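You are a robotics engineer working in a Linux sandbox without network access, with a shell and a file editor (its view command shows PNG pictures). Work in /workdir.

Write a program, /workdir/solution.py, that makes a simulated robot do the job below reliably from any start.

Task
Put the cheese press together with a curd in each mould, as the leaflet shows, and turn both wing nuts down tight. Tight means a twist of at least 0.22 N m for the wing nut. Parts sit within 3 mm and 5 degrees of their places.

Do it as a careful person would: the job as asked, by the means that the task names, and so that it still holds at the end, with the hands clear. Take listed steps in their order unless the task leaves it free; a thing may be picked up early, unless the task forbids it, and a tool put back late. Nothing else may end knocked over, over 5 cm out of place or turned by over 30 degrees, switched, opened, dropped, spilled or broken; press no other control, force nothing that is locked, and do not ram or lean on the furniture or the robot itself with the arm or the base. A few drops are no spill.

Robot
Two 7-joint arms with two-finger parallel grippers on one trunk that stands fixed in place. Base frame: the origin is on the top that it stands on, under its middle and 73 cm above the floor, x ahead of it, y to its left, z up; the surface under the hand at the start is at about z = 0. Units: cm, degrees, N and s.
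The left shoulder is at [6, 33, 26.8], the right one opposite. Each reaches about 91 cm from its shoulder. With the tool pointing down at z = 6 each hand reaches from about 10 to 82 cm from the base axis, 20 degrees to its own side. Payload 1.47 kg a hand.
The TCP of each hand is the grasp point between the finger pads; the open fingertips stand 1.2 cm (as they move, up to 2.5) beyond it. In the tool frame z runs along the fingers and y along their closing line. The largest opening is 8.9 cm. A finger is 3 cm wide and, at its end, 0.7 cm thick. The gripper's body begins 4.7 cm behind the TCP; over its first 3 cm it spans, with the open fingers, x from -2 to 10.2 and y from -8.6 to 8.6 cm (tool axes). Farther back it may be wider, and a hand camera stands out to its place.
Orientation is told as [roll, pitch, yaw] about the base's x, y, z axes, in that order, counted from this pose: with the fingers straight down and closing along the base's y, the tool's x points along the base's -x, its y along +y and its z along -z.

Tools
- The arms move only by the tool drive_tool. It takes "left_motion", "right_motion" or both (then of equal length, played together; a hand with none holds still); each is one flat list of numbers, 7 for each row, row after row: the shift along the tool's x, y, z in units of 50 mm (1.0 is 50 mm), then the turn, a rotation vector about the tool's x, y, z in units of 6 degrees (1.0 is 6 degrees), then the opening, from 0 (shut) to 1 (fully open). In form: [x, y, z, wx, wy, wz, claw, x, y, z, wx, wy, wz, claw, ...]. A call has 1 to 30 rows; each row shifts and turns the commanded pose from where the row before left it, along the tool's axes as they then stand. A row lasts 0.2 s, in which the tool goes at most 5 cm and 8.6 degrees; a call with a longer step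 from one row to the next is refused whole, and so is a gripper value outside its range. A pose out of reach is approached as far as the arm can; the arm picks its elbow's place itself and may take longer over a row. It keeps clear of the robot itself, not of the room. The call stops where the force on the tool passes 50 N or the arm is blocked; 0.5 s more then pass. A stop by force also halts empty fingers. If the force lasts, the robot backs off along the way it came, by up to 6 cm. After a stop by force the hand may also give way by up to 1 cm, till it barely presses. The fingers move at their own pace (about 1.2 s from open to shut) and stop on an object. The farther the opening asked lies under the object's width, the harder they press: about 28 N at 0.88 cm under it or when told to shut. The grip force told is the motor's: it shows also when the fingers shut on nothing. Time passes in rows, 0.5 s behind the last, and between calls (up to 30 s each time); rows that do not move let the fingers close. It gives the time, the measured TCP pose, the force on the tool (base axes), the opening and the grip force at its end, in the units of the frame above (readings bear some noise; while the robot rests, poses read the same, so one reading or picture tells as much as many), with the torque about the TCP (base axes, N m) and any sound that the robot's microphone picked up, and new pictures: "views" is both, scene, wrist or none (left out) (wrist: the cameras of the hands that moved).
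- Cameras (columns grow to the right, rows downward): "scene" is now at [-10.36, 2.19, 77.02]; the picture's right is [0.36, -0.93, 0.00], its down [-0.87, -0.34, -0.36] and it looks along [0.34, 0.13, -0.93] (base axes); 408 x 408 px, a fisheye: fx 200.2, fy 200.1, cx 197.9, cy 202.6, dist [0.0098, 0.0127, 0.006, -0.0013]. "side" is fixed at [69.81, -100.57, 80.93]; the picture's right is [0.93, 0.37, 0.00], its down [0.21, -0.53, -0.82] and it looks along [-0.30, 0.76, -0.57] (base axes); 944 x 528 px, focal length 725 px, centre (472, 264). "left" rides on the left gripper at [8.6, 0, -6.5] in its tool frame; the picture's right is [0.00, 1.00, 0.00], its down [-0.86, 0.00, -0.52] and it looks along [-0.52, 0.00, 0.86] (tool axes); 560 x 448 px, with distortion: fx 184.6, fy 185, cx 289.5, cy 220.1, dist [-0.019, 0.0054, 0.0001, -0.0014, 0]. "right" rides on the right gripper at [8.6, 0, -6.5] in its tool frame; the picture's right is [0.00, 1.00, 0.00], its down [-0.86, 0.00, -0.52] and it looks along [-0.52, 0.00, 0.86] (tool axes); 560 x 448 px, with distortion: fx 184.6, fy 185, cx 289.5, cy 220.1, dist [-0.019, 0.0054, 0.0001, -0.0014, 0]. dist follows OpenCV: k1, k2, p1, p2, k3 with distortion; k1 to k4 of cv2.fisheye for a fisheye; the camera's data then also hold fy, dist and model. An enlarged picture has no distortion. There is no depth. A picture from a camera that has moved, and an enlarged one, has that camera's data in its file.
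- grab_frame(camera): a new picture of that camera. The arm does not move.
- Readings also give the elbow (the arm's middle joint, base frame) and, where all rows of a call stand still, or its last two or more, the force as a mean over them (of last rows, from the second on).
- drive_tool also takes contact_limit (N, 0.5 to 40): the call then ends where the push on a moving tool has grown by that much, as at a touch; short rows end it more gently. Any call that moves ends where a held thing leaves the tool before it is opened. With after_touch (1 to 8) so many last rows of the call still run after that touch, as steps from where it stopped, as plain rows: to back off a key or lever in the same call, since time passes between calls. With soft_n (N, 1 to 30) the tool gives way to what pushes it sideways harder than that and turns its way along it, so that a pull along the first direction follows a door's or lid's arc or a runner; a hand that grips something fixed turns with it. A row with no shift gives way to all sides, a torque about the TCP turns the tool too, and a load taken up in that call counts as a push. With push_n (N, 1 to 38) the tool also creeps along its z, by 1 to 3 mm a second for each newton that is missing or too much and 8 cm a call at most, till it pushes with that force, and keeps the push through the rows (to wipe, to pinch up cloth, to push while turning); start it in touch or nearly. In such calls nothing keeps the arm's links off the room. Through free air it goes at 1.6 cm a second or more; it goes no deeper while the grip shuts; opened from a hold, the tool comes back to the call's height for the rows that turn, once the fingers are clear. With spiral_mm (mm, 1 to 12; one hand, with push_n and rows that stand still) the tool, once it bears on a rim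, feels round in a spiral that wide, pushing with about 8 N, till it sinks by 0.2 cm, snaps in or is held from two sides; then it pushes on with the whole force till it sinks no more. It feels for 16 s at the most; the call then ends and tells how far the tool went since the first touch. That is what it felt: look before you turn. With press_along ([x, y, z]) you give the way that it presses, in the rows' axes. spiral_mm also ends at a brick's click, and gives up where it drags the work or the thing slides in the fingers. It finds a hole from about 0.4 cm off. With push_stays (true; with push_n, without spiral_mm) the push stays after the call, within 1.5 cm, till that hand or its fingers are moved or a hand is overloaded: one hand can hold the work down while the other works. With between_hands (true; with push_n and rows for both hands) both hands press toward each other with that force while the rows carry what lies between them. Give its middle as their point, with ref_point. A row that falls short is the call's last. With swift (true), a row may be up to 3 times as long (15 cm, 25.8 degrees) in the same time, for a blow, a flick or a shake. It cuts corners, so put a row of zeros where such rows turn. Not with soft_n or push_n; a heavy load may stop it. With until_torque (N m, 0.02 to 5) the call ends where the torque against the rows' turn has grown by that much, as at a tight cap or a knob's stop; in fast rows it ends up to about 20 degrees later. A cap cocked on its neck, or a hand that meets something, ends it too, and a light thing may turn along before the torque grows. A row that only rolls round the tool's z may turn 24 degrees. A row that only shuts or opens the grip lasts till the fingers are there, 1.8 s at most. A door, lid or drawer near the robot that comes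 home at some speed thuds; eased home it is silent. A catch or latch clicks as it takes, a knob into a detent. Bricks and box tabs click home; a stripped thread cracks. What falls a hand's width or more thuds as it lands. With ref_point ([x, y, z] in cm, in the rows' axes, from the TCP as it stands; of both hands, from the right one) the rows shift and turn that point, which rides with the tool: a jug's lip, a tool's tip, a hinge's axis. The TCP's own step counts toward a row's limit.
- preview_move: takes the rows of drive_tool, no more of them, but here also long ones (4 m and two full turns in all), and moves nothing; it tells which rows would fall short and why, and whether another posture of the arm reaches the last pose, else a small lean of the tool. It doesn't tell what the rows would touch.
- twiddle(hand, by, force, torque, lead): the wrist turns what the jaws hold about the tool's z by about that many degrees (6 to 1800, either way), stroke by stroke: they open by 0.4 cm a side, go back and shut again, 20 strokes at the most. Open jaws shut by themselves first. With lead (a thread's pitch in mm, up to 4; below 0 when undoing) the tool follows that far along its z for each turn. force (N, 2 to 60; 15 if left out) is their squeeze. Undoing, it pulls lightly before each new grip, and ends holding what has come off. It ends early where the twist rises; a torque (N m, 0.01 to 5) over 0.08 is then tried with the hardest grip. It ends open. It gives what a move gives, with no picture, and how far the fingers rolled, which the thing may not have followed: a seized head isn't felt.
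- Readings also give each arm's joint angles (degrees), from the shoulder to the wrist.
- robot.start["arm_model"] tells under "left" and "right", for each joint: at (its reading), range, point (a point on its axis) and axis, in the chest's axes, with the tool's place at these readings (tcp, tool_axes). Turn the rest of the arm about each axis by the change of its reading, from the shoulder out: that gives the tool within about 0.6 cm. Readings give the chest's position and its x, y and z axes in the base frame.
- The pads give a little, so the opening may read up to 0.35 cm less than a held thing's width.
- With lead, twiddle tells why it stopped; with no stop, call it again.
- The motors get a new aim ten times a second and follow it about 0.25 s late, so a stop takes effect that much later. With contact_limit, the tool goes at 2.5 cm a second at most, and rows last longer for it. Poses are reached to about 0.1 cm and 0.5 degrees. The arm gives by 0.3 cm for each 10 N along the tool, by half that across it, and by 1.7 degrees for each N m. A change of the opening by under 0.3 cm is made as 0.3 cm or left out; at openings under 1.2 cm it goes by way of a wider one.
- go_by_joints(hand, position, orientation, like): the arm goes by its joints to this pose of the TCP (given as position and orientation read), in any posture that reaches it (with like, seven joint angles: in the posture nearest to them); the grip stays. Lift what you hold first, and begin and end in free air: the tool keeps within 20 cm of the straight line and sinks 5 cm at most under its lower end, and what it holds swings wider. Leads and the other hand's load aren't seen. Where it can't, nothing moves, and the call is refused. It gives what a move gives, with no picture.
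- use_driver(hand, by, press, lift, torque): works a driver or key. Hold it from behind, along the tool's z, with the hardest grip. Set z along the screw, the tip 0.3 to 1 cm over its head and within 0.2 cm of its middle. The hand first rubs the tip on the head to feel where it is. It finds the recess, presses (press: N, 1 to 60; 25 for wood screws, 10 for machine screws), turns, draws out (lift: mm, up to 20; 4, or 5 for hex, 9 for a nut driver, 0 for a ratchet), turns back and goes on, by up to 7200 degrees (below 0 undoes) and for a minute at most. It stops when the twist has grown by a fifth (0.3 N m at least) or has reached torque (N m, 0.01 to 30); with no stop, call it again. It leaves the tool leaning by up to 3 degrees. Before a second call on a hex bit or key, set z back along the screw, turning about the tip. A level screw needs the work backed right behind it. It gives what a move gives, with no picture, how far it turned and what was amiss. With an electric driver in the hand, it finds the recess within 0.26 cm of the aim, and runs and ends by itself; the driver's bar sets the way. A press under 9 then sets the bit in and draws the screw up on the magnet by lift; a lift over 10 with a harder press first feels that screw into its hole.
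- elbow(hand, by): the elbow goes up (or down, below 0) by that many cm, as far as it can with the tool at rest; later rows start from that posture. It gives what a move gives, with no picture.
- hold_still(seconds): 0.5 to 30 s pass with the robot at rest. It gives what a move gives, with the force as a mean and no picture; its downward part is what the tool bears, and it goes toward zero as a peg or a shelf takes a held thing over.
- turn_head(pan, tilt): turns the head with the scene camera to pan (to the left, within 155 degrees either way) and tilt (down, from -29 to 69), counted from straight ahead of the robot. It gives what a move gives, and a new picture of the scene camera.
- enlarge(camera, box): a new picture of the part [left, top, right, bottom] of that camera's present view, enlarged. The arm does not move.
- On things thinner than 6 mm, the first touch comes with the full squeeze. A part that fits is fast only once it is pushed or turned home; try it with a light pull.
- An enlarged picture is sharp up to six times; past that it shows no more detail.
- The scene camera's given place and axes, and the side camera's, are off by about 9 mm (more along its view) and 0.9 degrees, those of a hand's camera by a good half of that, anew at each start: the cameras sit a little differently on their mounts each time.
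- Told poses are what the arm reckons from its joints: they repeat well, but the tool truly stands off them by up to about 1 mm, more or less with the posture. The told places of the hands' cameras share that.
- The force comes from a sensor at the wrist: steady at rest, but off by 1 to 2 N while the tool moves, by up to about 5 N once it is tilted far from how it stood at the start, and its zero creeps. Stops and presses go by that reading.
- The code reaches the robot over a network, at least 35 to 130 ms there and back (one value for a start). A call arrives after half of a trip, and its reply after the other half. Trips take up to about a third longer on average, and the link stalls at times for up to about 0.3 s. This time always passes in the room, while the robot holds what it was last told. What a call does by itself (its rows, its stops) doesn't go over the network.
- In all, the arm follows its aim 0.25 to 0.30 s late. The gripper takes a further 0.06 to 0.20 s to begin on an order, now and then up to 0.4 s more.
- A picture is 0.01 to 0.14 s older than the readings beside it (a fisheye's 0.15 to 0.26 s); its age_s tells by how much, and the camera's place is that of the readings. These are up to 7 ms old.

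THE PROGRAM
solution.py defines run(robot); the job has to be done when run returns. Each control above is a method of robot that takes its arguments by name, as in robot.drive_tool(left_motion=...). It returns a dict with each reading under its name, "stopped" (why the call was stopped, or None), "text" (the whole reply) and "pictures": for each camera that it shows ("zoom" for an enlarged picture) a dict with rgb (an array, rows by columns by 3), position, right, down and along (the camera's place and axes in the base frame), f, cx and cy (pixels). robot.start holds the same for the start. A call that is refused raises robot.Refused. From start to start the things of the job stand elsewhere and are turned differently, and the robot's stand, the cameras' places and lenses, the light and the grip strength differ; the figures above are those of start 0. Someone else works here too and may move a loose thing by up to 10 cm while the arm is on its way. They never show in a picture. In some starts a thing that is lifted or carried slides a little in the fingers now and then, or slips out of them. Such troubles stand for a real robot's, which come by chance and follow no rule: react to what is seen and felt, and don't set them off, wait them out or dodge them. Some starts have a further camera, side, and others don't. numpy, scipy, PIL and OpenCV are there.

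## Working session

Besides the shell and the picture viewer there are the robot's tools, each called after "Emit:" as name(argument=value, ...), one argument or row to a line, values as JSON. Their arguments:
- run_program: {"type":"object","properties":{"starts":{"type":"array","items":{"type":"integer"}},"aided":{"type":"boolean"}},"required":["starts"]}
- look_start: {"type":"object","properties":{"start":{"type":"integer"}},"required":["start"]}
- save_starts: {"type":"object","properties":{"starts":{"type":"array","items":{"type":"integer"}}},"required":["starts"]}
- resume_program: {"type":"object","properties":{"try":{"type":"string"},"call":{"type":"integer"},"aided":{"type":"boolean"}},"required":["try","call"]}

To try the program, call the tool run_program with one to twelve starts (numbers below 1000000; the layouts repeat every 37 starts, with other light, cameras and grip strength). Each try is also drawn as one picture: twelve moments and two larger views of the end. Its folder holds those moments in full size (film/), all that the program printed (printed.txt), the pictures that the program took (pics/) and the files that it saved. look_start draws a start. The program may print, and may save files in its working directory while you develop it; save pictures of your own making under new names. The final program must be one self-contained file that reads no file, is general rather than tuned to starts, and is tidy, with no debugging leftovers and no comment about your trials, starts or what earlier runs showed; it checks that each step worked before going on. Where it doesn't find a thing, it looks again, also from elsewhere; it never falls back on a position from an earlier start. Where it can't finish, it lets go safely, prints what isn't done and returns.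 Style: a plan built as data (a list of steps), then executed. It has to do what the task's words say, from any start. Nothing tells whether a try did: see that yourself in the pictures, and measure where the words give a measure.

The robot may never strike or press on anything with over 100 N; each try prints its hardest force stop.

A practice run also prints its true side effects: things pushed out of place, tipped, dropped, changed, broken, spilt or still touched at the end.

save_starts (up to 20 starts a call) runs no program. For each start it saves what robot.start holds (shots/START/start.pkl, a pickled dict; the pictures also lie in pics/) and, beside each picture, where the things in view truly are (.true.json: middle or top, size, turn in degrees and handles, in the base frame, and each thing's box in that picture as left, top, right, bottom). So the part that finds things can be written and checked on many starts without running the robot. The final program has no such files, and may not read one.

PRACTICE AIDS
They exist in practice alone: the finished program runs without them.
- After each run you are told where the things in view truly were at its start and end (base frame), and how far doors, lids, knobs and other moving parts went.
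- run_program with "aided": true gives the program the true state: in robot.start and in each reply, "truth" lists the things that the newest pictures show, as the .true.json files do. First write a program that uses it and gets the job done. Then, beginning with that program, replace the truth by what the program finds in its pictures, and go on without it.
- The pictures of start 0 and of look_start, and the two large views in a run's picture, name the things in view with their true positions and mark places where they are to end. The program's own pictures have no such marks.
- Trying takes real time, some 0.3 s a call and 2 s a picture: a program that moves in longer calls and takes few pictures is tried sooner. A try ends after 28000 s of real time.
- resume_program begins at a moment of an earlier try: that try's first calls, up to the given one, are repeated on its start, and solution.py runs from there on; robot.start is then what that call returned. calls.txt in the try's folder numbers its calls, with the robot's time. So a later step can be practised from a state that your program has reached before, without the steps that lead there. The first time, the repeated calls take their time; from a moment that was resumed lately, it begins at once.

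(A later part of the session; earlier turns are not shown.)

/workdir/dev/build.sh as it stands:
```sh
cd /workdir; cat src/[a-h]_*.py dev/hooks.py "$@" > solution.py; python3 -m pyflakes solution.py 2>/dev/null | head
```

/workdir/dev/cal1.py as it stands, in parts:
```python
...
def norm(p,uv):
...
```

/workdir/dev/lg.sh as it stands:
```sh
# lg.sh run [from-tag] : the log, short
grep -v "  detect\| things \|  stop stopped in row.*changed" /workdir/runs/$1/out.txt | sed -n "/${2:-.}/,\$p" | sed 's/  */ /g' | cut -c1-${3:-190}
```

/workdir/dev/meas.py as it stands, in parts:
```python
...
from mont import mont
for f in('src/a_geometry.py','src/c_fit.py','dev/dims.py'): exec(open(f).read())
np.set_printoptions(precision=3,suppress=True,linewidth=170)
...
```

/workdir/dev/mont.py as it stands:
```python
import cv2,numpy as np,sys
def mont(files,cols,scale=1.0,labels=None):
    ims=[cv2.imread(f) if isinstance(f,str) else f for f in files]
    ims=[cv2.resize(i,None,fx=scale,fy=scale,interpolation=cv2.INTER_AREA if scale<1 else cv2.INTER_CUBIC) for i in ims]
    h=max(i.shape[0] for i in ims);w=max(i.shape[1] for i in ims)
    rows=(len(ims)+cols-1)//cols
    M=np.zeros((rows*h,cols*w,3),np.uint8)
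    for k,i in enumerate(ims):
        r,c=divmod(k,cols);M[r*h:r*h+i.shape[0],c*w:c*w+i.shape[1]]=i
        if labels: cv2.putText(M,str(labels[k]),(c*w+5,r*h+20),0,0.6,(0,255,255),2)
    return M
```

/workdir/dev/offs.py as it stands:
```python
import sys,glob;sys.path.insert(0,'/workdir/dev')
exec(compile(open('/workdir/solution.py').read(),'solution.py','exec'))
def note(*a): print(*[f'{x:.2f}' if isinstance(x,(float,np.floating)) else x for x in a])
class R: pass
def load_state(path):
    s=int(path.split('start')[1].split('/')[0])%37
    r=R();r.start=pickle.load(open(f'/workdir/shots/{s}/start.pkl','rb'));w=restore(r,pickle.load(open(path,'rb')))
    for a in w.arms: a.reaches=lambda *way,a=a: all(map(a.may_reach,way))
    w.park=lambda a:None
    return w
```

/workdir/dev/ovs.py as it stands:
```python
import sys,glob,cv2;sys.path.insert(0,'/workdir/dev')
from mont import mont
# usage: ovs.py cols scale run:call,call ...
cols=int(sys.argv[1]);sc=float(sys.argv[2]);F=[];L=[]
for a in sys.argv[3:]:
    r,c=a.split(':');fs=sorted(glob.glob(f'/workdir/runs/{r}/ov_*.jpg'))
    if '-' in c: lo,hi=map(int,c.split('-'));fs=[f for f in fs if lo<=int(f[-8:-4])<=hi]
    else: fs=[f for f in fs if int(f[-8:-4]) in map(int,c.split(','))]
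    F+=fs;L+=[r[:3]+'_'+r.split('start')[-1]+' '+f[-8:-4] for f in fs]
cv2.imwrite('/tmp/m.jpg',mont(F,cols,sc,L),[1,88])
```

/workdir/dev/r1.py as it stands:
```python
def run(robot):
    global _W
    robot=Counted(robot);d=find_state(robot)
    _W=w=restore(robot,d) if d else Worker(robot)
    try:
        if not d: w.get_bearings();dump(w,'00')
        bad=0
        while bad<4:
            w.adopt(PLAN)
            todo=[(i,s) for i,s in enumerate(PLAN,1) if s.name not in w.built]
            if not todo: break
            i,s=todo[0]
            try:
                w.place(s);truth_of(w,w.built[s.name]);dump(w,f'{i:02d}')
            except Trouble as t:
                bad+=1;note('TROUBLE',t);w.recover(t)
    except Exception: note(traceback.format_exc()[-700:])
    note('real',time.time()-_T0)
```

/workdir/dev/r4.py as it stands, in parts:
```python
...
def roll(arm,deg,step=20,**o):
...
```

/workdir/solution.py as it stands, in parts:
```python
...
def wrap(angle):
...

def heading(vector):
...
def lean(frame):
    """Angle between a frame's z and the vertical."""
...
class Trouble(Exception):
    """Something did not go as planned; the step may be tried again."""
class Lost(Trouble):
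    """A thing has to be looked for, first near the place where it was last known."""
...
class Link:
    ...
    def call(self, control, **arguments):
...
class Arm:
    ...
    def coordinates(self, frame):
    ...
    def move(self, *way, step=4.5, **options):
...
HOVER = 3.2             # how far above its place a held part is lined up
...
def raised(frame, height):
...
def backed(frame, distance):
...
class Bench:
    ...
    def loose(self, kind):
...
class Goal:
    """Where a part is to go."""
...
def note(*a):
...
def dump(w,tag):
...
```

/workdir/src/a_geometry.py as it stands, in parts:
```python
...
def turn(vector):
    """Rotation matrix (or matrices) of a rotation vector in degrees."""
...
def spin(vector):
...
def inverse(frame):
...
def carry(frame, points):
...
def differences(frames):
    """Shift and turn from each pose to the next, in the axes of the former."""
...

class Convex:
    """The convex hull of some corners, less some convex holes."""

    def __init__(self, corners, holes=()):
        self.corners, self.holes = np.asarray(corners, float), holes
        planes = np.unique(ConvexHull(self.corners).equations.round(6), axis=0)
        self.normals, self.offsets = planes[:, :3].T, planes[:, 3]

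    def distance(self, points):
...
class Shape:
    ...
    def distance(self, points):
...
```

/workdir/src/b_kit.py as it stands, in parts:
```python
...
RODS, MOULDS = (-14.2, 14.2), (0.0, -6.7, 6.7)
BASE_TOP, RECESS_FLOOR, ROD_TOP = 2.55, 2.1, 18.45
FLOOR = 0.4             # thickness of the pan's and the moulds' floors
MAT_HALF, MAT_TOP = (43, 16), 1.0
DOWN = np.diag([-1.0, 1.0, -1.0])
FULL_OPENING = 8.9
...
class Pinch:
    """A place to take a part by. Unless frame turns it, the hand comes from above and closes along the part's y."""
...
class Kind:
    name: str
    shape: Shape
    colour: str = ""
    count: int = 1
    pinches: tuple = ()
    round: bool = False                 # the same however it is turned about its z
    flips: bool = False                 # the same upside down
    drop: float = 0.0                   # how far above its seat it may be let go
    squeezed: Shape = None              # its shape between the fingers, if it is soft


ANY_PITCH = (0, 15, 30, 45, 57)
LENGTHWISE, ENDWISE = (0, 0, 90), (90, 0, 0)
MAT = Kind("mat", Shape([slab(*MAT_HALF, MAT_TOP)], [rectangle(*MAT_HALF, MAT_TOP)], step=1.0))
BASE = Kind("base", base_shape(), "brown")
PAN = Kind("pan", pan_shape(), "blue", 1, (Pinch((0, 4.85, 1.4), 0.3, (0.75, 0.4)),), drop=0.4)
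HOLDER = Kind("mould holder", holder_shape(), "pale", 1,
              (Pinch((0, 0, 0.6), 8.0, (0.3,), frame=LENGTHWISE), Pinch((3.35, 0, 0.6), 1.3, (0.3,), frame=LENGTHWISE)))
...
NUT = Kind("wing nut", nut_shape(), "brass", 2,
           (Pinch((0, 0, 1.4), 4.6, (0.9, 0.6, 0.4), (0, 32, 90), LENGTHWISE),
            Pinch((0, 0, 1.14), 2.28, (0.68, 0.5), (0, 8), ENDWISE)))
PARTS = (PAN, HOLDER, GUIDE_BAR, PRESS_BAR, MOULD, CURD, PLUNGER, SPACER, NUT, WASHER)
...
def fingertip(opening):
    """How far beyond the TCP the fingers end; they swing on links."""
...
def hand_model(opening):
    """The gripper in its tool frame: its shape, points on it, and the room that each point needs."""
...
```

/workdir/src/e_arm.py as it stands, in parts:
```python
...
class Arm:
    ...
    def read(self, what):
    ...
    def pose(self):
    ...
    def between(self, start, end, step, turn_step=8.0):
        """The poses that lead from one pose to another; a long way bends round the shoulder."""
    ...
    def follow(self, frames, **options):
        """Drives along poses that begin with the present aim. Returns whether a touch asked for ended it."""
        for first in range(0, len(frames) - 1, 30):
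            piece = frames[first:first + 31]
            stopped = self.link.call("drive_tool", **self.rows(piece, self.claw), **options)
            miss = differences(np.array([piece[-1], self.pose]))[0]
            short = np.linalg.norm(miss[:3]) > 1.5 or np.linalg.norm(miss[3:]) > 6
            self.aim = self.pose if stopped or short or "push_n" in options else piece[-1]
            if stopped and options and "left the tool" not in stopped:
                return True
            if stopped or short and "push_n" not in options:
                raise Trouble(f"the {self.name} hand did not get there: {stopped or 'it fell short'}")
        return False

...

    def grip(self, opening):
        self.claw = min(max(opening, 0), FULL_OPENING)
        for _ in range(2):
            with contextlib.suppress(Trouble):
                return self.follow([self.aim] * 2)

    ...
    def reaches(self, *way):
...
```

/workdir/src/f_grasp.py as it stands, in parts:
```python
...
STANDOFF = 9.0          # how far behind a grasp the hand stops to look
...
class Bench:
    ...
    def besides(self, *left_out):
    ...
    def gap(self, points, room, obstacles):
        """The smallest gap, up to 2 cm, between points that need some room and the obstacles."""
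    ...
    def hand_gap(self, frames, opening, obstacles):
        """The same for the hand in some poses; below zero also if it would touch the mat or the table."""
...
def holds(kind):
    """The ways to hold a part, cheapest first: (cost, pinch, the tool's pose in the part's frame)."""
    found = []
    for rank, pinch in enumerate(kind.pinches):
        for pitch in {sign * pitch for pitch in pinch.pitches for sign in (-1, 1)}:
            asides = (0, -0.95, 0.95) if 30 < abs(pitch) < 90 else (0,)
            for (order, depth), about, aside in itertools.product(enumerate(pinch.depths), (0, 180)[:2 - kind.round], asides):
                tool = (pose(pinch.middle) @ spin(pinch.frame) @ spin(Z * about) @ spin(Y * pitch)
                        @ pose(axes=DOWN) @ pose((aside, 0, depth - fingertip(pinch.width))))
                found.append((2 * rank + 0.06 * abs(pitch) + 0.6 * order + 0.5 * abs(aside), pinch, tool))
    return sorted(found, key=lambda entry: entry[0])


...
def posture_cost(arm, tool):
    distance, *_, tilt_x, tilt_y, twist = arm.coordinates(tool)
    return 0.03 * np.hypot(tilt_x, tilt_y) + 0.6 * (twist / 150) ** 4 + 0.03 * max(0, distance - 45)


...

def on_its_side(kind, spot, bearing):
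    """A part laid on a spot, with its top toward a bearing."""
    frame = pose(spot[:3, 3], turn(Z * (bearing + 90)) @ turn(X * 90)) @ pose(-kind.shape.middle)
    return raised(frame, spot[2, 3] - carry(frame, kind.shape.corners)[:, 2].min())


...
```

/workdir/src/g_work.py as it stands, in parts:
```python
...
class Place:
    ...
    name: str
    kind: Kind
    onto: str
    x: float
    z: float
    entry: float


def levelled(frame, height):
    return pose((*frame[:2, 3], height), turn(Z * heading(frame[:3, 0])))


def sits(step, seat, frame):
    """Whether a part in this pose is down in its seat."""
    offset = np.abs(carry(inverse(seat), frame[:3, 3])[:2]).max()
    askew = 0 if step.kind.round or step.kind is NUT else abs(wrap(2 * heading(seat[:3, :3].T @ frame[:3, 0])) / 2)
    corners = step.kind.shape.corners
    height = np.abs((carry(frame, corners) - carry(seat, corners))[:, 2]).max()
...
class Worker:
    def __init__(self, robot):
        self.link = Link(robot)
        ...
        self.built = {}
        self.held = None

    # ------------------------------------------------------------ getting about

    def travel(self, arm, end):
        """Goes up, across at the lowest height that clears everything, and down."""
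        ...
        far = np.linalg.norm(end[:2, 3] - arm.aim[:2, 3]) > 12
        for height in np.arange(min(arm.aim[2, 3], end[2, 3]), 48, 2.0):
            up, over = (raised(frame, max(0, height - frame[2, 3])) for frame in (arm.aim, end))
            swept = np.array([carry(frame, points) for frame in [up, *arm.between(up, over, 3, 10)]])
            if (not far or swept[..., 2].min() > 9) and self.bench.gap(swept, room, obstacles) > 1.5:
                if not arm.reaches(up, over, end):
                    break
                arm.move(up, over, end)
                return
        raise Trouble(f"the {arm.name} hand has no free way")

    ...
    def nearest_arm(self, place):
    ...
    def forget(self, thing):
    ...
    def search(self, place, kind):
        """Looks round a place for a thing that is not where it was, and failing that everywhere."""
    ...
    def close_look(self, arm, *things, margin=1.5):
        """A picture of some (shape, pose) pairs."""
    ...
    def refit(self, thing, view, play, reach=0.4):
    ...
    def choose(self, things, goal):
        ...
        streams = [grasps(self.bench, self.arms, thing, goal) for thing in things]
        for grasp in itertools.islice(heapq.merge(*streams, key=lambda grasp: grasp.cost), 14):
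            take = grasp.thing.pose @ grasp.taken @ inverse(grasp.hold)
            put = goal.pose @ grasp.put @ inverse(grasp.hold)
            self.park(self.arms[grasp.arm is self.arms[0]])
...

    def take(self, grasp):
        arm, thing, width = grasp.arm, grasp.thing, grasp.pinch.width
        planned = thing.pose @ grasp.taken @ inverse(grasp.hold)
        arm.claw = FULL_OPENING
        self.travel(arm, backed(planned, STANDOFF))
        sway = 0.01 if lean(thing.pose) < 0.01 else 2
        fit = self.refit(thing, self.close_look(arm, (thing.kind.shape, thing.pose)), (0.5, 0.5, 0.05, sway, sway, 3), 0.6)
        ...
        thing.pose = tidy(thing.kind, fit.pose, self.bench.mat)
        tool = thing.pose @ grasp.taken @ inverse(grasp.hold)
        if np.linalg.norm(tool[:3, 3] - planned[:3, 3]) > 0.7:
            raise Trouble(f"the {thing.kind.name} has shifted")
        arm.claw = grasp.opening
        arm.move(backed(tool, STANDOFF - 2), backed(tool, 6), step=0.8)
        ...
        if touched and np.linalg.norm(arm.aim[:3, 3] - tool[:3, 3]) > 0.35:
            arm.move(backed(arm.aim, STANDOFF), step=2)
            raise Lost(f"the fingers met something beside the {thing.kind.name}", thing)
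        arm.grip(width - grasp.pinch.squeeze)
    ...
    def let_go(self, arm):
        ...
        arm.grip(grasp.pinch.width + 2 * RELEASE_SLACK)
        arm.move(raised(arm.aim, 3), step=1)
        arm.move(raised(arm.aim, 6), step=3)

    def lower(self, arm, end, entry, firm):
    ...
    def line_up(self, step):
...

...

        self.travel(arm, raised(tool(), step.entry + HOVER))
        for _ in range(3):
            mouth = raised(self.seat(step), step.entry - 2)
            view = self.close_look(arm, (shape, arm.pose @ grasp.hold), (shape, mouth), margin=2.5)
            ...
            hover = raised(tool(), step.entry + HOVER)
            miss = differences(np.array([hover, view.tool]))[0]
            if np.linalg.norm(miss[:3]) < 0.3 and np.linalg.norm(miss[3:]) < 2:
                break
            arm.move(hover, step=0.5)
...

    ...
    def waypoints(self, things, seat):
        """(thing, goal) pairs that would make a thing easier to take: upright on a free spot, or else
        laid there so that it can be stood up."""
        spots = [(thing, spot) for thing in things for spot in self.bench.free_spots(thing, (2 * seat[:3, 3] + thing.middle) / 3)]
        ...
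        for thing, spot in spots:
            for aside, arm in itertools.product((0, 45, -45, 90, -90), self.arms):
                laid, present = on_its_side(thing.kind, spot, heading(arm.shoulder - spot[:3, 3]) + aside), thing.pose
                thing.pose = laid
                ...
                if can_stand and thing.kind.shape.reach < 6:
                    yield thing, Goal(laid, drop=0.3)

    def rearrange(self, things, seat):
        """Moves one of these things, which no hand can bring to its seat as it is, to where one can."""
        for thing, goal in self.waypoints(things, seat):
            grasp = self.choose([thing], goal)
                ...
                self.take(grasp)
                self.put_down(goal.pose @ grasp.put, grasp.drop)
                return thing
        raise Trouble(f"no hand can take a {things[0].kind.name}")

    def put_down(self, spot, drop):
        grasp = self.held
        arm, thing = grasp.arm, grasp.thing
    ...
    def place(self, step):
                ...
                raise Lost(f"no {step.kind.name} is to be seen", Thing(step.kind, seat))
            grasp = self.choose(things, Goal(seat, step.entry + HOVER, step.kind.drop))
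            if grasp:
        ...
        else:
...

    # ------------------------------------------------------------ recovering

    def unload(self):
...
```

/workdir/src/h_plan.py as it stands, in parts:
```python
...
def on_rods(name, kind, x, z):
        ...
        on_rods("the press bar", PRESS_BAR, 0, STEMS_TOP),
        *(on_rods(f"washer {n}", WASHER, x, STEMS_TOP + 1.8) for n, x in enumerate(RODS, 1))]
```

```bash
cd /workdir; bash dev/lg.sh 020_start0 . 300 | grep -v " shut \|refit"
```

```text
 0.0 #0 resume 0.02 t0
 694.2 #466 nut [35.5 18.25 18.26] 119.18
 694.2 #466 ready [35.47 18.24 21.24] 149.10 F [-0.6 0.1 -0.7] M [-0.01, -0.09, -0.01] 5.84 0.1 []
 699.7 #468 turned None [35.32 18.2 21.17] -30.90 F [-5.9 -3.5 -0.7] M [-0.04, 0.06, 0.02] 4.56 25.6 []
 701.0 #469 rest [35.33 18.2 21.17] -30.90 F [-5.8 -3.1 -0.7] M [-0.06, 0.02, 0.01] 4.56 25.1 []
 705.9 #473 nut [35.52 18.23 18.2 ] -60.87
 705.9 #473 ready [35.49 18.24 21.14] 148.90 F [-0.6 0.2 -0.5] M [-0.02, -0.09, -0.01] 5.84 0.1 []
 711.5 #475 turned None [35.38 18.19 21.1 ] -31.10 F [-6.6 -3.2 -0.2] M [-0.02, 0.01, 0.02] 4.56 25.4 []
 712.7 #476 rest [35.38 18.2 21.1 ] -31.20 F [-6.4 -3. -0.3] M [0.0, 0.0, 0.03] 4.56 24.9 []
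 717.5 #480 nut [35.54 18.25 18.12] -61.02
 717.5 #480 ready [35.53 18.26 21.16] 148.80 F [-0.8 0.1 -0.5] M [0.0, -0.12, -0.02] 5.84 0.1 []
 722.2 #482 turned None [35.35 18.21 21. ] -31.50 F [-5.7 -3.3 -0.3] M [-0.02, 0.05, 0.02] 4.56 24.9 []
 723.5 #483 rest [35.35 18.21 21. ] -31.60 F [-5.7 -3.2 -0.3] M [-0.03, 0.02, 0.02] 4.56 24.7 []
 728.2 #487 nut [35.56 18.27 18.05] -61.45
 728.2 #487 ready [35.55 18.23 20.99] 148.30 F [-0.9 -0.3 -0.5] M [0.06, -0.13, -0.02] 5.84 0.0 []
 733.6 #489 turned None [35.38 18.21 20.95] -31.70 F [-6. -2.3 -0.3] M [0.01, 0.05, 0.01] 4.56 24.9 []
 734.9 #490 rest [35.38 18.22 20.95] -31.70 F [-6. -2.2 -0.3] M [-0.02, 0.01, 0.02] 4.56 25.5 []
 739.8 #494 nut [35.57 18.25 17.99] -61.11
 739.8 #494 ready [35.53 18.29 21.02] 148.70 F [-0.7 -0.3 -0.2] M [0.06, -0.11, -0.01] 5.84 0.0 []
 745.0 #496 turned None [35.37 18.21 20.91] -31.60 F [-5.6 -3.7 0.8] M [0.01, 0.02, 0.01] 4.56 25.1 []
 746.2 #497 rest [35.37 18.21 20.91] -31.60 F [-5.5 -3.8 0.8] M [0.03, 0.03, 0.0] 4.56 24.9 []
 751.0 #501 nut [35.59 18.27 17.94] -61.64
 751.0 #501 ready [35.58 18.22 20.9 ] 148.10 F [-0.9 0. -0.3] M [0.01, -0.14, -0.01] 5.84 0.0 []
 756.9 #503 turned None [35.41 18.23 20.86] -31.70 F [-6.1 -2.6 -0.3] M [-0.01, 0.02, 0.01] 4.6 25.4 []
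 758.2 #504 rest [35.41 18.23 20.86] -31.70 F [-6. -2.4 -0.4] M [-0.02, -0.01, 0.01] 4.6 25.3 []
 762.9 #508 nut [35.6 18.28 17.86] -61.30
 762.9 #508 ready [35.61 18.26 20.84] 148.30 F [-0.9 0.4 -0.6] M [-0.04, -0.13, 0.0] 5.84 0.2 []
 768.3 #510 turned None [35.4 18.24 20.79] -31.70 F [-5.2 -3.5 -0.3] M [0.0, 0.04, 0.01] 4.6 25.0 []
 769.5 #511 rest [35.4 18.24 20.79] -31.70 F [-5. -3.3 -0.3] M [0.02, 0.04, 0.01] 4.6 25.2 []
 774.3 #515 nut [35.61 18.27 17.8 ] -61.36
 774.3 #515 ready [35.6 18.3 20.85] 148.30 F [-0.9 -0.3 -0.4] M [0.06, -0.13, 0.0] 5.84 0.0 []
 779.5 #517 turned None [35.42 18.23 20.69] -31.90 F [-6.1 -3.4 -0.3] M [0.01, -0.03, 0.02] 4.56 25.3 []
 780.7 #518 rest [35.42 18.23 20.69] -31.90 F [-6. -3.4 -0.2] M [0.01, -0.04, 0.01] 4.56 25.4 []
 785.7 #522 nut [35.61 18.27 17.73] -61.75
 785.7 #522 ready [35.69 18.27 20.66] 147.90 F [-0.8 0. -0.3] M [0.01, -0.12, -0.01] 5.84 0.1 []
 790.8 #524 turned None [35.4 18.2 20.63] -32.10 F [-5.5 -3.4 -0.3] M [-0.01, 0.0, 0.02] 4.6 25.5 []
 792.1 #525 rest [35.4 18.21 20.63] -32.10 F [-5.4 -3.5 -0.4] M [0.0, -0.01, 0.01] 4.6 25.2 []
 797.0 #529 nut [35.6 18.25 17.66] -61.80
 797.0 #529 ready [35.61 18.24 20.71] 147.70 F [-0.6 -0.3 -0.2] M [0.06, -0.09, -0.02] 5.84 0.1 []
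 801.5 #531 turned None [35.47 18.27 20.55] -32.40 F [-3.3 0.9 -0.5] M [-0.01, -0.08, 0.02] 4.6 25.0 []
 802.8 #532 rest [35.47 18.26 20.55] -32.40 F [-3.5 0.9 -0.4] M [0.03, -0.09, 0.02] 4.6 25.3 []
 802.8 #532 ===== t1
 802.8 #532 real 310.75
```

```bash
cd /workdir
python3 - <<'E'
import re
def sub(f,a,b,n=1):
    s=open(f).read();assert s.count(a)>=1,(f,a);open(f,'w').write(s.replace(a,b,n))
sub('src/b_kit.py','''           (Pinch((0, 0, 1.4), 4.6, (0.9, 0.6, 0.4), (0, 32, 90), LENGTHWISE),
            Pinch((0, 0, 1.14), 2.28, (0.68, 0.5), (0, 8), ENDWISE)))''','''           (Pinch((0, 0, 1.4), 4.6, (0.9, 0.6, 0.4), (0, 32, 90, 135), LENGTHWISE),
            Pinch((0, 0, 1.14), 2.28, (0.68, 0.5), (0, 8), ENDWISE),
            Pinch((1.75, 0, 1.4), 0.3, (0.7,), (33, 45, 57, 90))))''')
sub('src/b_kit.py','''FLOOR = 0.4 ''','''PLAIN_TIP = 1.05        # how far a nut slides onto a rod before the thread takes it
LEAD = 0.125            # how far it goes down in one turn
FLOOR = 0.4 ''')
sub('src/f_grasp.py','''                found.append((2 * rank + 0.06 * abs(pitch) + 0.6 * order + 0.5 * abs(aside), pinch, tool))''','''                if kind.shape.distance(carry(tool, hand_model(round(pinch.width + 0.2, 1))[1])).min() > 0:
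                    found.append((2 * rank + 0.06 * abs(pitch) + 0.6 * order + 0.5 * abs(aside), pinch, tool))''')
sub('src/f_grasp.py','''def on_its_side(kind, spot, bearing):
    """A part laid on a spot, with its top toward a bearing."""
    frame = pose(spot[:3, 3], turn(Z * (bearing + 90)) @ turn(X * 90)) @ pose(-kind.shape.middle)''','''def on_its_side(kind, spot, bearing, roll=0):
    """A part laid on a spot, with its top toward a bearing."""
    frame = pose(spot[:3, 3], turn(Z * (bearing + 90)) @ turn(X * 90) @ turn(Z * roll)) @ pose(-kind.shape.middle)''')
sub('src/e_arm.py','''    def grip(self, opening):''','''    def roll(self, angle, step=23.0, **options):
        """Turns about the tool's own axis, clockwise as seen from above. Returns whether a twist ended it."""
        shares = np.linspace(0, 1, 1 + int(np.ceil(abs(angle) / step)))
        return self.follow([self.aim @ spin(Z * angle * share) for share in shares], **options)

    def grip(self, opening):''')
E
cat > dev/hl.py <<'E'
exec(open('/workdir/dev/offs.py').read())
for k in PARTS:
    print(k.name,len(holds(k)),[sum(h[1] is p for h in holds(k)) for p in k.pinches])
E
bash dev/build.sh dev/r1.py; python3 dev/hl.py; git status 2>/dev/null | head -1; grep -n "holds" -A14 src/f_grasp.py | sed -n 1,16p
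```

```text
pan 4 [4]
mould holder 0 [0, 0]
guide bar 6 [6]
press bar 6 [6]
mould 38 [34, 4]
curd 17 [17]
plunger 34 [34]
spacer 74 [34, 40]
wing nut 104 [66, 12, 26]
washer 6 [6]
96:def holds(kind):
97-    """The ways to hold a part, cheapest first: (cost, pinch, the tool's pose in the part's frame)."""
98-    found = []
99-    for rank, pinch in enumerate(kind.pinches):
100-        for pitch in {sign * pitch for pitch in pinch.pitches for sign in (-1, 1)}:
101-            asides = (0, -0.95, 0.95) if 30 < abs(pitch) < 90 else (0,)
102-            for (order, depth), about, aside in itertools.product(enumerate(pinch.depths), (0, 180)[:2 - kind.round], asides):
103-                tool = (pose(pinch.middle) @ spin(pinch.frame) @ spin(Z * about) @ spin(Y * pitch)
104-                        @ pose(axes=DOWN) @ pose((aside, 0, depth - fingertip(pinch.width))))
105-                if kind.shape.distance(carry(tool, hand_model(round(pinch.width + 0.2, 1))[1])).min() > 0:
106-                    found.append((2 * rank + 0.06 * abs(pitch) + 0.6 * order + 0.5 * abs(aside), pinch, tool))
107-    return sorted(found, key=lambda entry: entry[0])
108-
109-
110-def symmetries(kind, frame):
--
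```

```bash
cd /workdir; python3 - <<'E'
def sub(f,a,b,n=1):
    s=open(f).read();assert s.count(a)>=1,(f,a);open(f,'w').write(s.replace(a,b,n))
sub('src/f_grasp.py','hand_model(round(pinch.width + 0.2, 1))[1])).min() > 0:','hand_model(round(pinch.width + 0.3, 1))[1])).min() > -0.04:')
E
bash dev/build.sh dev/r1.py; python3 dev/hl.py; cat > /tmp/t.py <<'E'
exec(open('/workdir/dev/offs.py').read())
for p in HOLDER.pinches:
  for add in (0,.2,.3,.4,.5):
    tool = (pose(p.middle) @ spin(p.frame) @ pose(axes=DOWN) @ pose((0, 0, .3 - fingertip(p.width))))
    print(add,HOLDER.shape.distance(carry(tool, hand_model(round(p.width + add, 1))[1])).min())
E
python3 /tmp/t.py; grep -h -A3 "grasp .* mould holder" runs/01[0-5]*/out.txt | grep gripped | cut -c1-100
```

```text
pan 4 [4]
mould holder 4 [2, 2]
guide bar 6 [6]
press bar 6 [6]
mould 38 [34, 4]
curd 17 [17]
plunger 34 [34]
spacer 74 [34, 40]
wing nut 104 [66, 12, 26]
washer 6 [6]
0 -0.09416250000000037
0.2 -0.0017745000000002342
0.3 0.03814044999999977
0.4 0.07780809999999949
0.5 0.11747574999999921
0 -0.09416550000000035
0.2 -0.0017775000000006536
0.3 0.038140449999999326
0.4 0.07780809999999905
0.5 0.11747574999999966
 148.3 #96 gripped False 1.08 16.6 [ 0.3 -0.4  0.2] [0.01 0.04 0.04]
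 157.1 #94 gripped False 7.79 21.5 [-1.2 -1.1  1.4] [0.4  0.06 0.11]
 152.3 #94 gripped False 1.08 16.0 [ 0.5 -0.1  0.4] [0.02 0.04 0.03]
 132.9 #90 gripped False 7.75 27.5 [ 0.4 -0.1  0.3] [-0.14  0.05 -0.02]
 158.4 #94 gripped False 7.76 26.7 [-0.9 -0.6  1.7] [0.45 0.   0.16]
 149.9 #94 gripped False 1.08 24.8 [-0.1 -0.2  0.3] [ 0.03 -0.01  0.01]
 195.1 #124 gripped False 7.75 26.8 [-1.4 -4.1  7.3] [ 0.03  0.12 -0.03]
 241.4 #152 gripped False 7.75 27.6 [ 0.3 -0.1  0.7] [0.39 0.08 0.13]
 154.5 #94 gripped False 7.76 26.3 [-1.3 -0.9  4.2] [0.43 0.11 0.14]
```

```bash
cd /workdir; python3 - <<'E'
def sub(f,a,b,n=1):
    s=open(f).read();assert s.count(a)>=1,(f,a);open(f,'w').write(s.replace(a,b,n))
g='src/g_work.py'
sub(g,'''    entry: float


def levelled''','''    entry: float


@dataclass(frozen=True)
class Screw:
    """Turn a wing nut down until it takes a twist (N m)."""
    name: str
    nut: str
    twist: float


def levelled''')
sub(g,'''        arm.move(raised(arm.aim, 3), step=1)
        arm.move(raised(arm.aim, 6), step=3)
''','''        finger_under_it = abs(arm.aim[2, 1]) > 0.15
        arm.move(backed(arm.aim, 3) if finger_under_it else raised(arm.aim, 3), step=1)
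        arm.move(raised(arm.aim, 6), step=3)
''')
sub(g,'''        """(thing, goal) pairs that would make a thing easier to take: upright on a free spot, or else
        laid there so that it can be stood up."""''','''        """(thing, goal) pairs that would make a thing easier to take: upright on a free spot, or else
        laid there so that it can be stood up, or else set there so that it rolls flat."""''')
sub(g,'''                    yield thing, Goal(laid, drop=0.3)
''','''                    yield thing, Goal(laid, drop=0.3)
        for roll, (thing, spot), arm in itertools.product((35, -35, 55, -55), spots, self.arms):
            if thing.kind is NUT and abs(thing.pose[2, 0]) > 0.3:
                yield thing, Goal(on_its_side(NUT, spot, heading(arm.shoulder - spot[:3, 3]), roll), drop=0.3)
''')
sub(g,'''                self.put_down(goal.pose @ grasp.put, grasp.drop)
                return thing
''','''                self.put_down(goal.pose @ grasp.put, grasp.drop)
                if abs(goal.pose[2, 0]) > 0.3:
                    self.forget(thing)
                    self.search(thing.middle, thing.kind)
                return
''')
sub(g,'''        for _ in range(3):
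            things = self.bench.loose(step.kind)''','''        for _ in range(5):
            things = self.bench.loose(step.kind)''')
sub(g,'''Goal(seat, step.entry + HOVER, step.kind.drop))''','''Goal(seat, step.entry + HOVER, step.kind.drop, 3 if step.kind is NUT else 62))''')
sub(g,'''        sway = 0.01 if lean(thing.pose) < 0.01 else 2''','''        sway = 0.01 if lean(thing.pose) < 0.01 else 4''')
sub(g,'''    # ------------------------------------------------------------ recovering
''','''    # ------------------------------------------------------------ turning the nuts

    def watch(self, arm, nut):
        """How a nut stands on its rod, as seen from where the hand is."""
        fit = self.refit(nut, self.close_look(arm, (NUT.shape, nut.pose)), (0.3, 0.3, 0.2, 0.01, 0.01, 10))
        if fit.close_trust < 0.5:
            raise Lost("a wing nut is not to be seen on its rod", nut)
        return levelled(fit.pose, fit.pose[2, 3])

    def wing_grip(self, arm, nut):
        """The tool pose for a nut's wing tips that leaves the wrist the most room for a stroke."""
        return min((nut.pose @ spin(Z * angle) @ holds(NUT)[0][2] for angle in (0, 180)),
                   key=lambda tool: abs(wrap(arm.coordinates(tool)[5] - 30)))

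    def stroke(self, arm, nut, limit, step):
        """Turns a nut by its wing tips, for up to about half a turn. Returns the twist that it took at the end."""
        span = NUT.pinches[0].width
        arm.roll(arm.coordinates(arm.aim)[5] - arm.coordinates(self.wing_grip(arm, nut))[5])
        before = self.watch(arm, nut)
        nut.pose = pose((*(nut.pose[:2, 3] + before[:2, 3]) / 2, before[2, 3]), before[:3, :3])
        arm.move(self.wing_grip(arm, nut), step=1)
        arm.grip(span - 1)
        if abs(arm.read("opening") - span) > 0.4:
            raise Trouble("the fingers missed the tips of a wing nut")
        start, unloaded = arm.pose, arm.read("moment")[2]
        arm.move(raised(arm.aim, -0.1))
        stopped = arm.roll(arm.coordinates(arm.aim)[5] + 90, step, until_torque=limit)
        self.link.call("hold_still", seconds=0.6)
        twist = arm.read("moment")[2] - unloaded
        note("stroke", stopped, twist, arm.coordinates(start)[5], arm.coordinates(arm.pose)[5], arm.read("force"), arm.read("moment"), arm.read("opening"))  # dev
        nut.pose = pose(nut.pose[:3, 3], arm.pose[:3, :3] @ start[:3, :3].T @ nut.pose[:3, :3])
        arm.grip(span + 1.2)
        nut.pose = self.watch(arm, nut)
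        note("nut", before[:3, 3], nut.pose[:3, 3], wrap(heading(before[:3, 0]) - heading(nut.pose[:3, 0])))  # dev
        return twist

    # ------------------------------------------------------------ recovering
''')
sub('src/h_plan.py','''STEMS_TOP + 1.8) for n, x in enumerate(RODS, 1))]''','''STEMS_TOP + 1.8) for n, x in enumerate(RODS, 1)),
        *(on_rods(f"wing nut {n}", NUT, x, ROD_TOP - PLAIN_TIP) for n, x in enumerate(RODS, 1))]''')
sub('src/b_kit.py','PLAIN_TIP = 1.05 ','PLAIN_TIP = 1.1  ')
s=open('dev/r1.py').read()
s=s.replace('''    except Exception: note''','''        for n in (1,2):
            nut=w.built[f'wing nut {n}'];arm=w.nearest_arm(nut.middle);arm.claw=5.8
            w.travel(arm,raised(w.wing_grip(arm,nut),3));nut.pose=w.watch(arm,nut);arm.move(w.wing_grip(arm,nut),step=1)
            for k in range(14):
                w.stroke(arm,nut,0.1,20)
                if nut.pose[2,3]<17.72: break
            arm.move(raised(arm.aim,5),step=2);dump(w,f's{n}')
    except Exception: note''')
open('dev/r5.py','w').write(s)
E
bash dev/build.sh dev/r5.py; python3 -c "import ast;ast.parse(open('solution.py').read())"
```

```text
(no output)
```

Emit:
resume_program(
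  try="014_start0",
  call=409,
)

```text
start 0: the program ran to its end; ended at 688 s after 51 calls; force stops 0; side effects: none; picture: runs/021_start0/film.png
truly, at the start (base frame, cm): blue whey pan middle [26.0, 34.5, 2.0], turned -90.0 degrees; mould holder middle [38.8, 34.5, 2.7], turned -90.0 degrees; cheese mould middle [15.6, -9.0, 3.3], turned 92.0 degrees; curd round middle [31.7, -17.9, 3.1], turned 167.0 degrees; wooden plunger middle [39.7, -20.2, 4.6], turned -93.0 degrees; cheese mould middle [24.3, -23.2, 4.3], turned -91.0 degrees; curd round middle [33.2, -26.5, 3.1], turned -90.0 degrees; wooden plunger middle [41.5, -26.5, 4.6], turned -90.0 degrees; cheese mould middle [20.6, -35.1, 4.3], turned -96.0 degrees; curd round middle [33.2, -35.0, 3.1], turned -90.0 degrees; wooden plunger middle [53.9, -33.9, 4.1], turned 77.0 degrees; pale guide bar middle [23.5, 4.0, 1.7], turned -90.0 degrees; dark press bar middle [48.6, -3.7, 1.9], turned 82.0 degrees; red spacer middle [50.4, 33.4, 5.0], turned -134.0 degrees; thick washer middle [48.0, 43.0, 2.1], turned -90.0 degrees; red spacer middle [48.0, 25.5, 5.0], turned -90.0 degrees
truly, at the end (base frame, cm): blue whey pan middle [35.4, 3.9, 4.1], turned -90.0 degrees; mould holder middle [35.3, 3.8, 5.2], turned -90.0 degrees; cheese mould middle [35.4, 3.8, 6.7], turned 97.0 degrees; wooden plunger middle [35.5, 3.8, 11.7], turned -91.0 degrees; cheese mould middle [35.3, -2.9, 6.7], turned -84.0 degrees; wooden plunger middle [35.4, -2.9, 11.7], turned -92.0 degrees; cheese mould middle [35.5, 10.4, 6.7], turned -84.0 degrees; wooden plunger middle [35.5, 10.4, 11.7], turned 75.0 degrees; pale guide bar middle [35.5, 3.9, 12.3], turned -90.0 degrees; dark press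 bar middle [35.6, 4.0, 16.2], turned 90.0 degrees; red spacer middle [35.5, -10.3, 7.6], turned -143.0 degrees; thick washer middle [35.5, 18.1, 17.3], turned -88.0 degrees; red spacer middle [35.6, 18.2, 7.6], turned -81.0 degrees; thick washer middle [35.6, -10.2, 17.3], turned -97.0 degrees; wing nut middle [36.0, -24.2, 1.9], turned -107.0 degrees; wing nut middle [46.9, -39.6, 1.7], turned 58.0 degrees
```

```bash
cd /workdir; bash dev/lg.sh 021_start0 . 200 | grep -v "refit wing nut\| stop "
```

```text
 0.0 #0 resume 0.10 17
 618.0 #412 grasp right wing nut 7.84 [42.83 5.97 3.72 56.42 8.85 93.63] [ 28.71 21.11 3.52 -22.58 -22.68 114.03] [-0.21 0. 3.11] 6.40 0.45
 632.1 #418 TROUBLE the fingers met something beside the wing nut
 646.1 #431 recheck spacer True 0.85 0.98 63
 646.1 #431 recheck wing nut False 0.79 0.98 359
 646.1 #431 recheck wing nut False 0.34 0.67 349
 646.1 #431 recheck washer True 0.97 0.99 97
 646.1 #432 grasp right wing nut 4.17 [42.24 7.78 3.83 1.35 -8.74 1.27] [ 31.25 16.34 3.83 7.64 -2.36 -123.5 ] [ 0. -1.14 1.99] 4.08 0.00
 660.1 #438 gripped False 2.27 25.9 [-0.5 0.3 -0.3] [ 0.02 -0.08 -0.03]
 662.5 #441 hold 0 0 0 [-0.02 0.05 -0.02 0.04 -0.39 -0.61] 0.93 0.99 60 2.27 26.4
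 667.8 #444 hold 0 0 0 [ 0.01 0.01 -0.01 0.04 0.03 -0.47] 0.98 0.96 60 2.27 25.3
 671.4 #446 lower True 0.07 [-1. 0.5 -0.5] [ 0.01 -0.15 -0.04]
 679.6 #452 grasp left wing nut 6.54 [ 63.54 -62.93 3.58 -17.11 -55.42 45.77] [ 31.49 -3.27 3.35 15.94 27.75 -26.59] [-0.21 0. 2.91] 6.40 0.60
 679.6 #453 preview left hand would fall short: row 17 (row 17: the arm would meet the other arm; short by 2.5 cm and 2.0 degrees; another posture of the arm reaches the 
 679.6 #453 TROUBLE the left hand has no free way
 681.5 #455 grasp left wing nut 6.54 [ 63.54 -62.93 3.58 -17.11 -55.42 45.77] [ 31.49 -3.27 3.35 15.94 27.75 -26.59] [-0.21 0. 2.91] 6.40 0.60
 681.5 #456 preview left hand would fall short: row 17 (row 17: the arm would meet the other arm; short by 2.5 cm and 2.0 degrees; another posture of the arm reaches the 
 681.5 #456 TROUBLE the left hand has no free way
 685.1 #458 grasp left wing nut 6.54 [ 63.54 -62.93 3.58 -17.11 -55.42 45.77] [ 31.49 -3.27 3.35 15.94 27.75 -26.59] [-0.21 0. 2.91] 6.40 0.60
 685.1 #459 preview left hand would fall short: row 17 (row 17: the arm would meet the other arm; short by 2.5 cm and 2.0 degrees; another posture of the arm reaches the 
 685.1 #459 TROUBLE the left hand has no free way
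 688.2 #460 Traceback (most recent call last):
 File "solution.py", line 1693, in run
 nut=w.built[f'wing nut {n}'];arm=w.nearest_arm(nut.middle);arm.claw=5.8
 ~~~~~~~^^^^^^^^^^^^^^^^^
KeyError: 'wing nut 1'

 688.2 #460 real 108.00
```

```bash
cd /workdir; sed -n 2,22p runs/021_start0/out.txt | sed 's/  */ /g' | cut -c1-260; python3 dev/ovs.py 3 0.7 021_start0:400-460
```

```text
 618.0 #412 grasp right wing nut 7.84 [42.83 5.97 3.72 56.42 8.85 93.63] [ 28.71 21.11 3.52 -22.58 -22.68 114.03] [-0.21 0. 3.11] 6.40 0.45
 625.1 #415 refit wing nut [-0.23 -0.01 -0.11 -0.17 1.14 13.11] 0.91 0.97 97
 627.3 #417 stop stopped in row 13 (right hand): the force on the tool changed by as mu
 632.1 #418 TROUBLE the fingers met something beside the wing nut
 646.1 #431 recheck spacer True 0.85 0.98 63
 646.1 #431 recheck wing nut False 0.79 0.98 359
 646.1 #431 recheck wing nut False 0.34 0.67 349
 646.1 #431 recheck washer True 0.97 0.99 97
 646.1 #431 detect wing nut (0.70 m1.15 n342 [ 46 -39 2] 98) (0.42 m1.13 n305 [ 47 -39 1] 64) (0.70 m1.12 n342 [ 46 -39 2] 98) (0.43 m1.11 n352 [ 47 -40 1] 52)
 646.1 #431 things [('wing nut', [48.1, -27.2, 1.9], 90), ('wing nut', [46.9, -39.5, 1.7], 98)]
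 646.1 #432 grasp right wing nut 4.17 [42.24 7.78 3.83 1.35 -8.74 1.27] [ 31.25 16.34 3.83 7.64 -2.36 -123.5 ] [ 0. -1.14 1.99] 4.08 0.00
 653.5 #435 refit wing nut [ 0.05 -0.02 0.02 -0.18 -0.04 0.48] 0.94 0.99 75
 660.1 #438 gripped False 2.27 25.9 [-0.5 0.3 -0.3] [ 0.02 -0.08 -0.03]
 662.5 #441 hold 0 0 0 [-0.02 0.05 -0.02 0.04 -0.39 -0.61] 0.93 0.99 60 2.27 26.4
 667.8 #444 hold 0 0 0 [ 0.01 0.01 -0.01 0.04 0.03 -0.47] 0.98 0.96 60 2.27 25.3
 669.0 #446 stop stopped in row 9 (right hand): the force on the tool changed by as muc
 671.4 #446 lower True 0.07 [-1. 0.5 -0.5] [ 0.01 -0.15 -0.04]
 679.6 #452 grasp left wing nut 6.54 [ 63.54 -62.93 3.58 -17.11 -55.42 45.77] [ 31.49 -3.27 3.35 15.94 27.75 -26.59] [-0.21 0. 2.91] 6.40 0.60
 679.6 #453 preview left hand would fall short: row 17 (row 17: the arm would meet the other arm; short by 2.5 cm and 2.0 degrees; another posture of the arm reaches the 
 679.6 #453 TROUBLE the left hand has no free way
 681.5 #455 grasp left wing nut 6.54 [ 63.54 -62.93 3.58 -17.11 -55.42 45.77] [ 31.49 -3.27 3.35 15.94 27.75 -26.59] [-0.21 0. 2.91] 6.40 0.60
```

View /tmp/m.jpg

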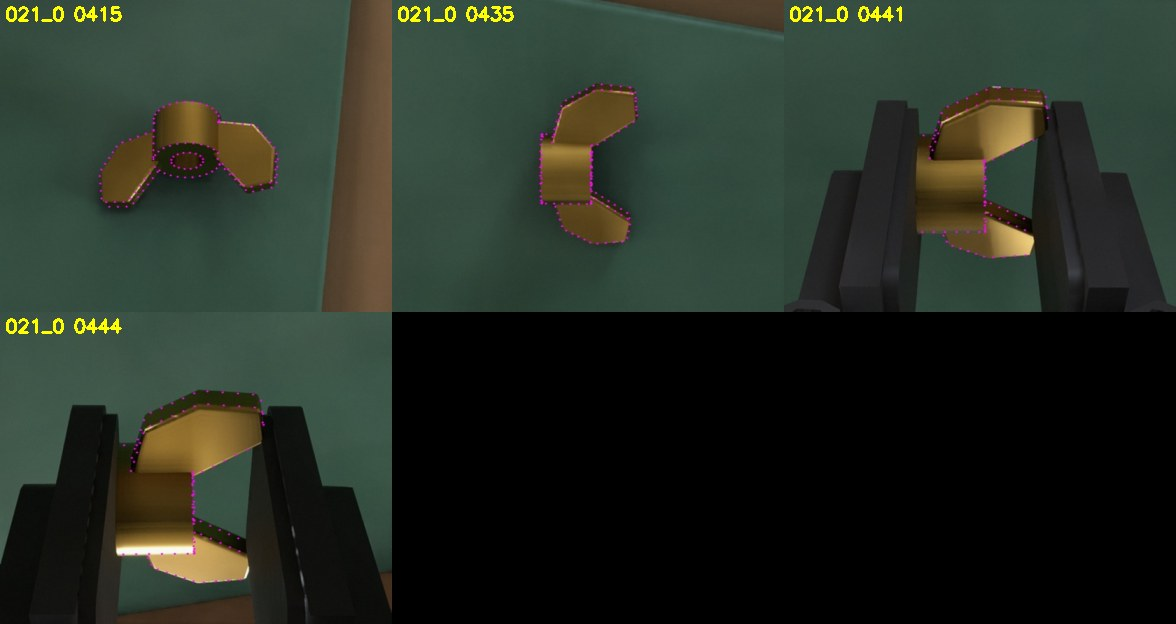

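```bash
cd /workdir; cat > dev/sub.py <<'E'
def sub(f,a,b,n=1):
    f='/workdir/src/'+f if '/' not in f else f
    s=open(f).read();assert s.count(a)>=1,(f,a);open(f,'w').write(s.replace(a,b,n))
E
python3 - <<'E'
exec(open('dev/sub.py').read())
sub('b_kit.py','''            Pinch((0, 0, 1.14), 2.28''','''            *(Pinch((0, 0, 1.4), 4.6, (0.9, 0.6), (32,), (0, 0, askew)) for askew in (82, 98)),
            Pinch((0, 0, 1.14), 2.28''')
g='g_work.py'
sub(g,'''        self.held = None

    # ------------------------------------------------------------ getting about''','''        self.held = None
        self.failed = []        # (arm, tool pose) of the grasps that the hand did not get to

    # ------------------------------------------------------------ getting about''')
sub(g,'''        for grasp in itertools.islice(heapq.merge(*streams, key=lambda grasp: grasp.cost), 14):
            take = grasp.thing.pose @ grasp.taken @ inverse(grasp.hold)
            put =''','''        untried = (grasp for grasp in heapq.merge(*streams, key=lambda grasp: grasp.cost)
                   if not any(arm is grasp.arm and alike(tool, grasp.tool, 1.5, 25) for arm, tool in self.failed))
        for grasp in itertools.islice(untried, 14):
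            take, put = grasp.tool,''')
sub(g,'''        arm, thing, width = grasp.arm, grasp.thing, grasp.pinch.width
        planned = thing.pose @ grasp.taken @ inverse(grasp.hold)
        arm.claw = FULL_OPENING
        self.travel(arm, backed(planned, STANDOFF))
''','''        arm, thing, width, planned = grasp.arm, grasp.thing, grasp.pinch.width, grasp.tool
        arm.claw = FULL_OPENING
        self.failed.append((arm, planned))
        self.travel(arm, backed(planned, STANDOFF))
        self.failed.pop()
''')
sub(g,'''        tool = thing.pose @ grasp.taken @ inverse(grasp.hold)
        if np.linalg.norm(tool[:3, 3] - planned[:3, 3]) > 0.7:
            raise Trouble(f"the {thing.kind.name} has shifted")
''','''        tool = grasp.tool
        if not alike(tool, planned, 0.7, 30) or self.bench.hand_gap([raised(tool, 0.12)], grasp.opening, self.bench.besides(thing)) < -0.1:
            raise Shifted(f"the {thing.kind.name} has shifted")
''')
sub(g,'''            arm.move(backed(arm.aim, STANDOFF), step=2)
            raise Lost(f"the fingers met''','''            self.failed.append((arm, tool))
            arm.move(backed(arm.aim, STANDOFF), step=2)
            raise Lost(f"the fingers met''')
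sub(g,'''            for aside, arm in itertools.product((0, 45, -45, 90, -90), self.arms):
''','''            arm = self.nearest_arm(spot[:3, 3])
            for aside in (0, 45, -45, 90, -90):
''')
sub(g,'''        for roll, (thing, spot), arm in itertools.product((35, -35, 55, -55), spots, self.arms):
            if thing.kind is NUT and abs(thing.pose[2, 0]) > 0.3:
                yield thing, Goal(on_its_side(NUT, spot, heading(arm.shoulder - spot[:3, 3]), roll), drop=0.3)
''','''        for roll, (thing, spot), bearing in itertools.product((35, -35, 55, -55), spots, (180, 90, -90, 0)):
            if thing.kind is NUT and abs(thing.pose[2, 0]) > 0.3:
                yield thing, Goal(on_its_side(NUT, spot, bearing, roll), drop=0.3)
''')
sub(g,'''        raise Trouble(f"no hand can take a''','''        self.failed.clear()
        raise Trouble(f"no hand can take a''')
sub(g,'''        for height in np.arange(min(arm.aim[2, 3], end[2, 3]), 48, 2.0):
            up, over = (raised(frame, max(0, height - frame[2, 3])) for frame in (arm.aim, end))
            swept = np.array([carry(frame, points) for frame in [up, *arm.between(up, over, 3, 10)]])
            if (not far or swept[..., 2].min() > 9) and self.bench.gap(swept, room, obstacles) > 1.5:
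                if not arm.reaches(up, over, end):
                    break
                arm.move(up, over, end)
                return
''','''        height = min(arm.aim[2, 3], end[2, 3])
        while height < 48:
            up, over = (raised(frame, max(0, height - frame[2, 3])) for frame in (arm.aim, end))
            swept = np.array([carry(frame, points) for frame in [up, *arm.between(up, over, 3, 10)]])
            if (not far or swept[..., 2].min() > 9) and self.bench.gap(swept, room, obstacles) > 1.5:
                if arm.reaches(up, over, end):
                    arm.move(up, over, end)
                    return
                height += 6
            height += 2
''')
sub('f_grasp.py','''    drop: float


@functools''','''    drop: float

    @property
    def tool(self):
        """The tool's pose when it closes on the part."""
        return self.thing.pose @ self.taken @ inverse(self.hold)


@functools''')
sub('f_grasp.py','0.03 * max(0, distance - 45)','(max(0, distance - 40) / 16) ** 2')
sub('a_geometry.py','''class Convex:''','''def alike(first, second, distance, angle):
    miss = differences(np.array([first, second]))[0]
    return np.linalg.norm(miss[:3]) < distance and np.linalg.norm(miss[3:]) < angle


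class Convex:''')
sub('e_arm.py','''            miss = differences(np.array([piece[-1], self.pose]))[0]
            short = np.linalg.norm(miss[:3]) > 1.5 or np.linalg.norm(miss[3:]) > 6
''','''            short = not alike(piece[-1], self.pose, 1.5, 6)
''')
sub(g,'''            miss = differences(np.array([hover, view.tool]))[0]
            if np.linalg.norm(miss[:3]) < 0.3 and np.linalg.norm(miss[3:]) < 2:
''','''            if alike(hover, view.tool, 0.3, 2):
''')
sub(g,'raise Shifted(','raise Trouble(')
E
sed -i 's/while bad<4/while bad<7/' dev/r5.py dev/r1.py; grep -n "take, put = " -A2 src/g_work.py; bash dev/build.sh dev/r5.py; python3 -c "import ast;ast.parse(open('solution.py').read())"
```

```text
214:            take, put = grasp.tool, goal.pose @ grasp.put @ inverse(grasp.hold)
215-            self.park(self.arms[grasp.arm is self.arms[0]])
216-            if grasp.arm.reaches(backed(take, STANDOFF), take, raised(take, 12), raised(put, goal.rise), put):
```

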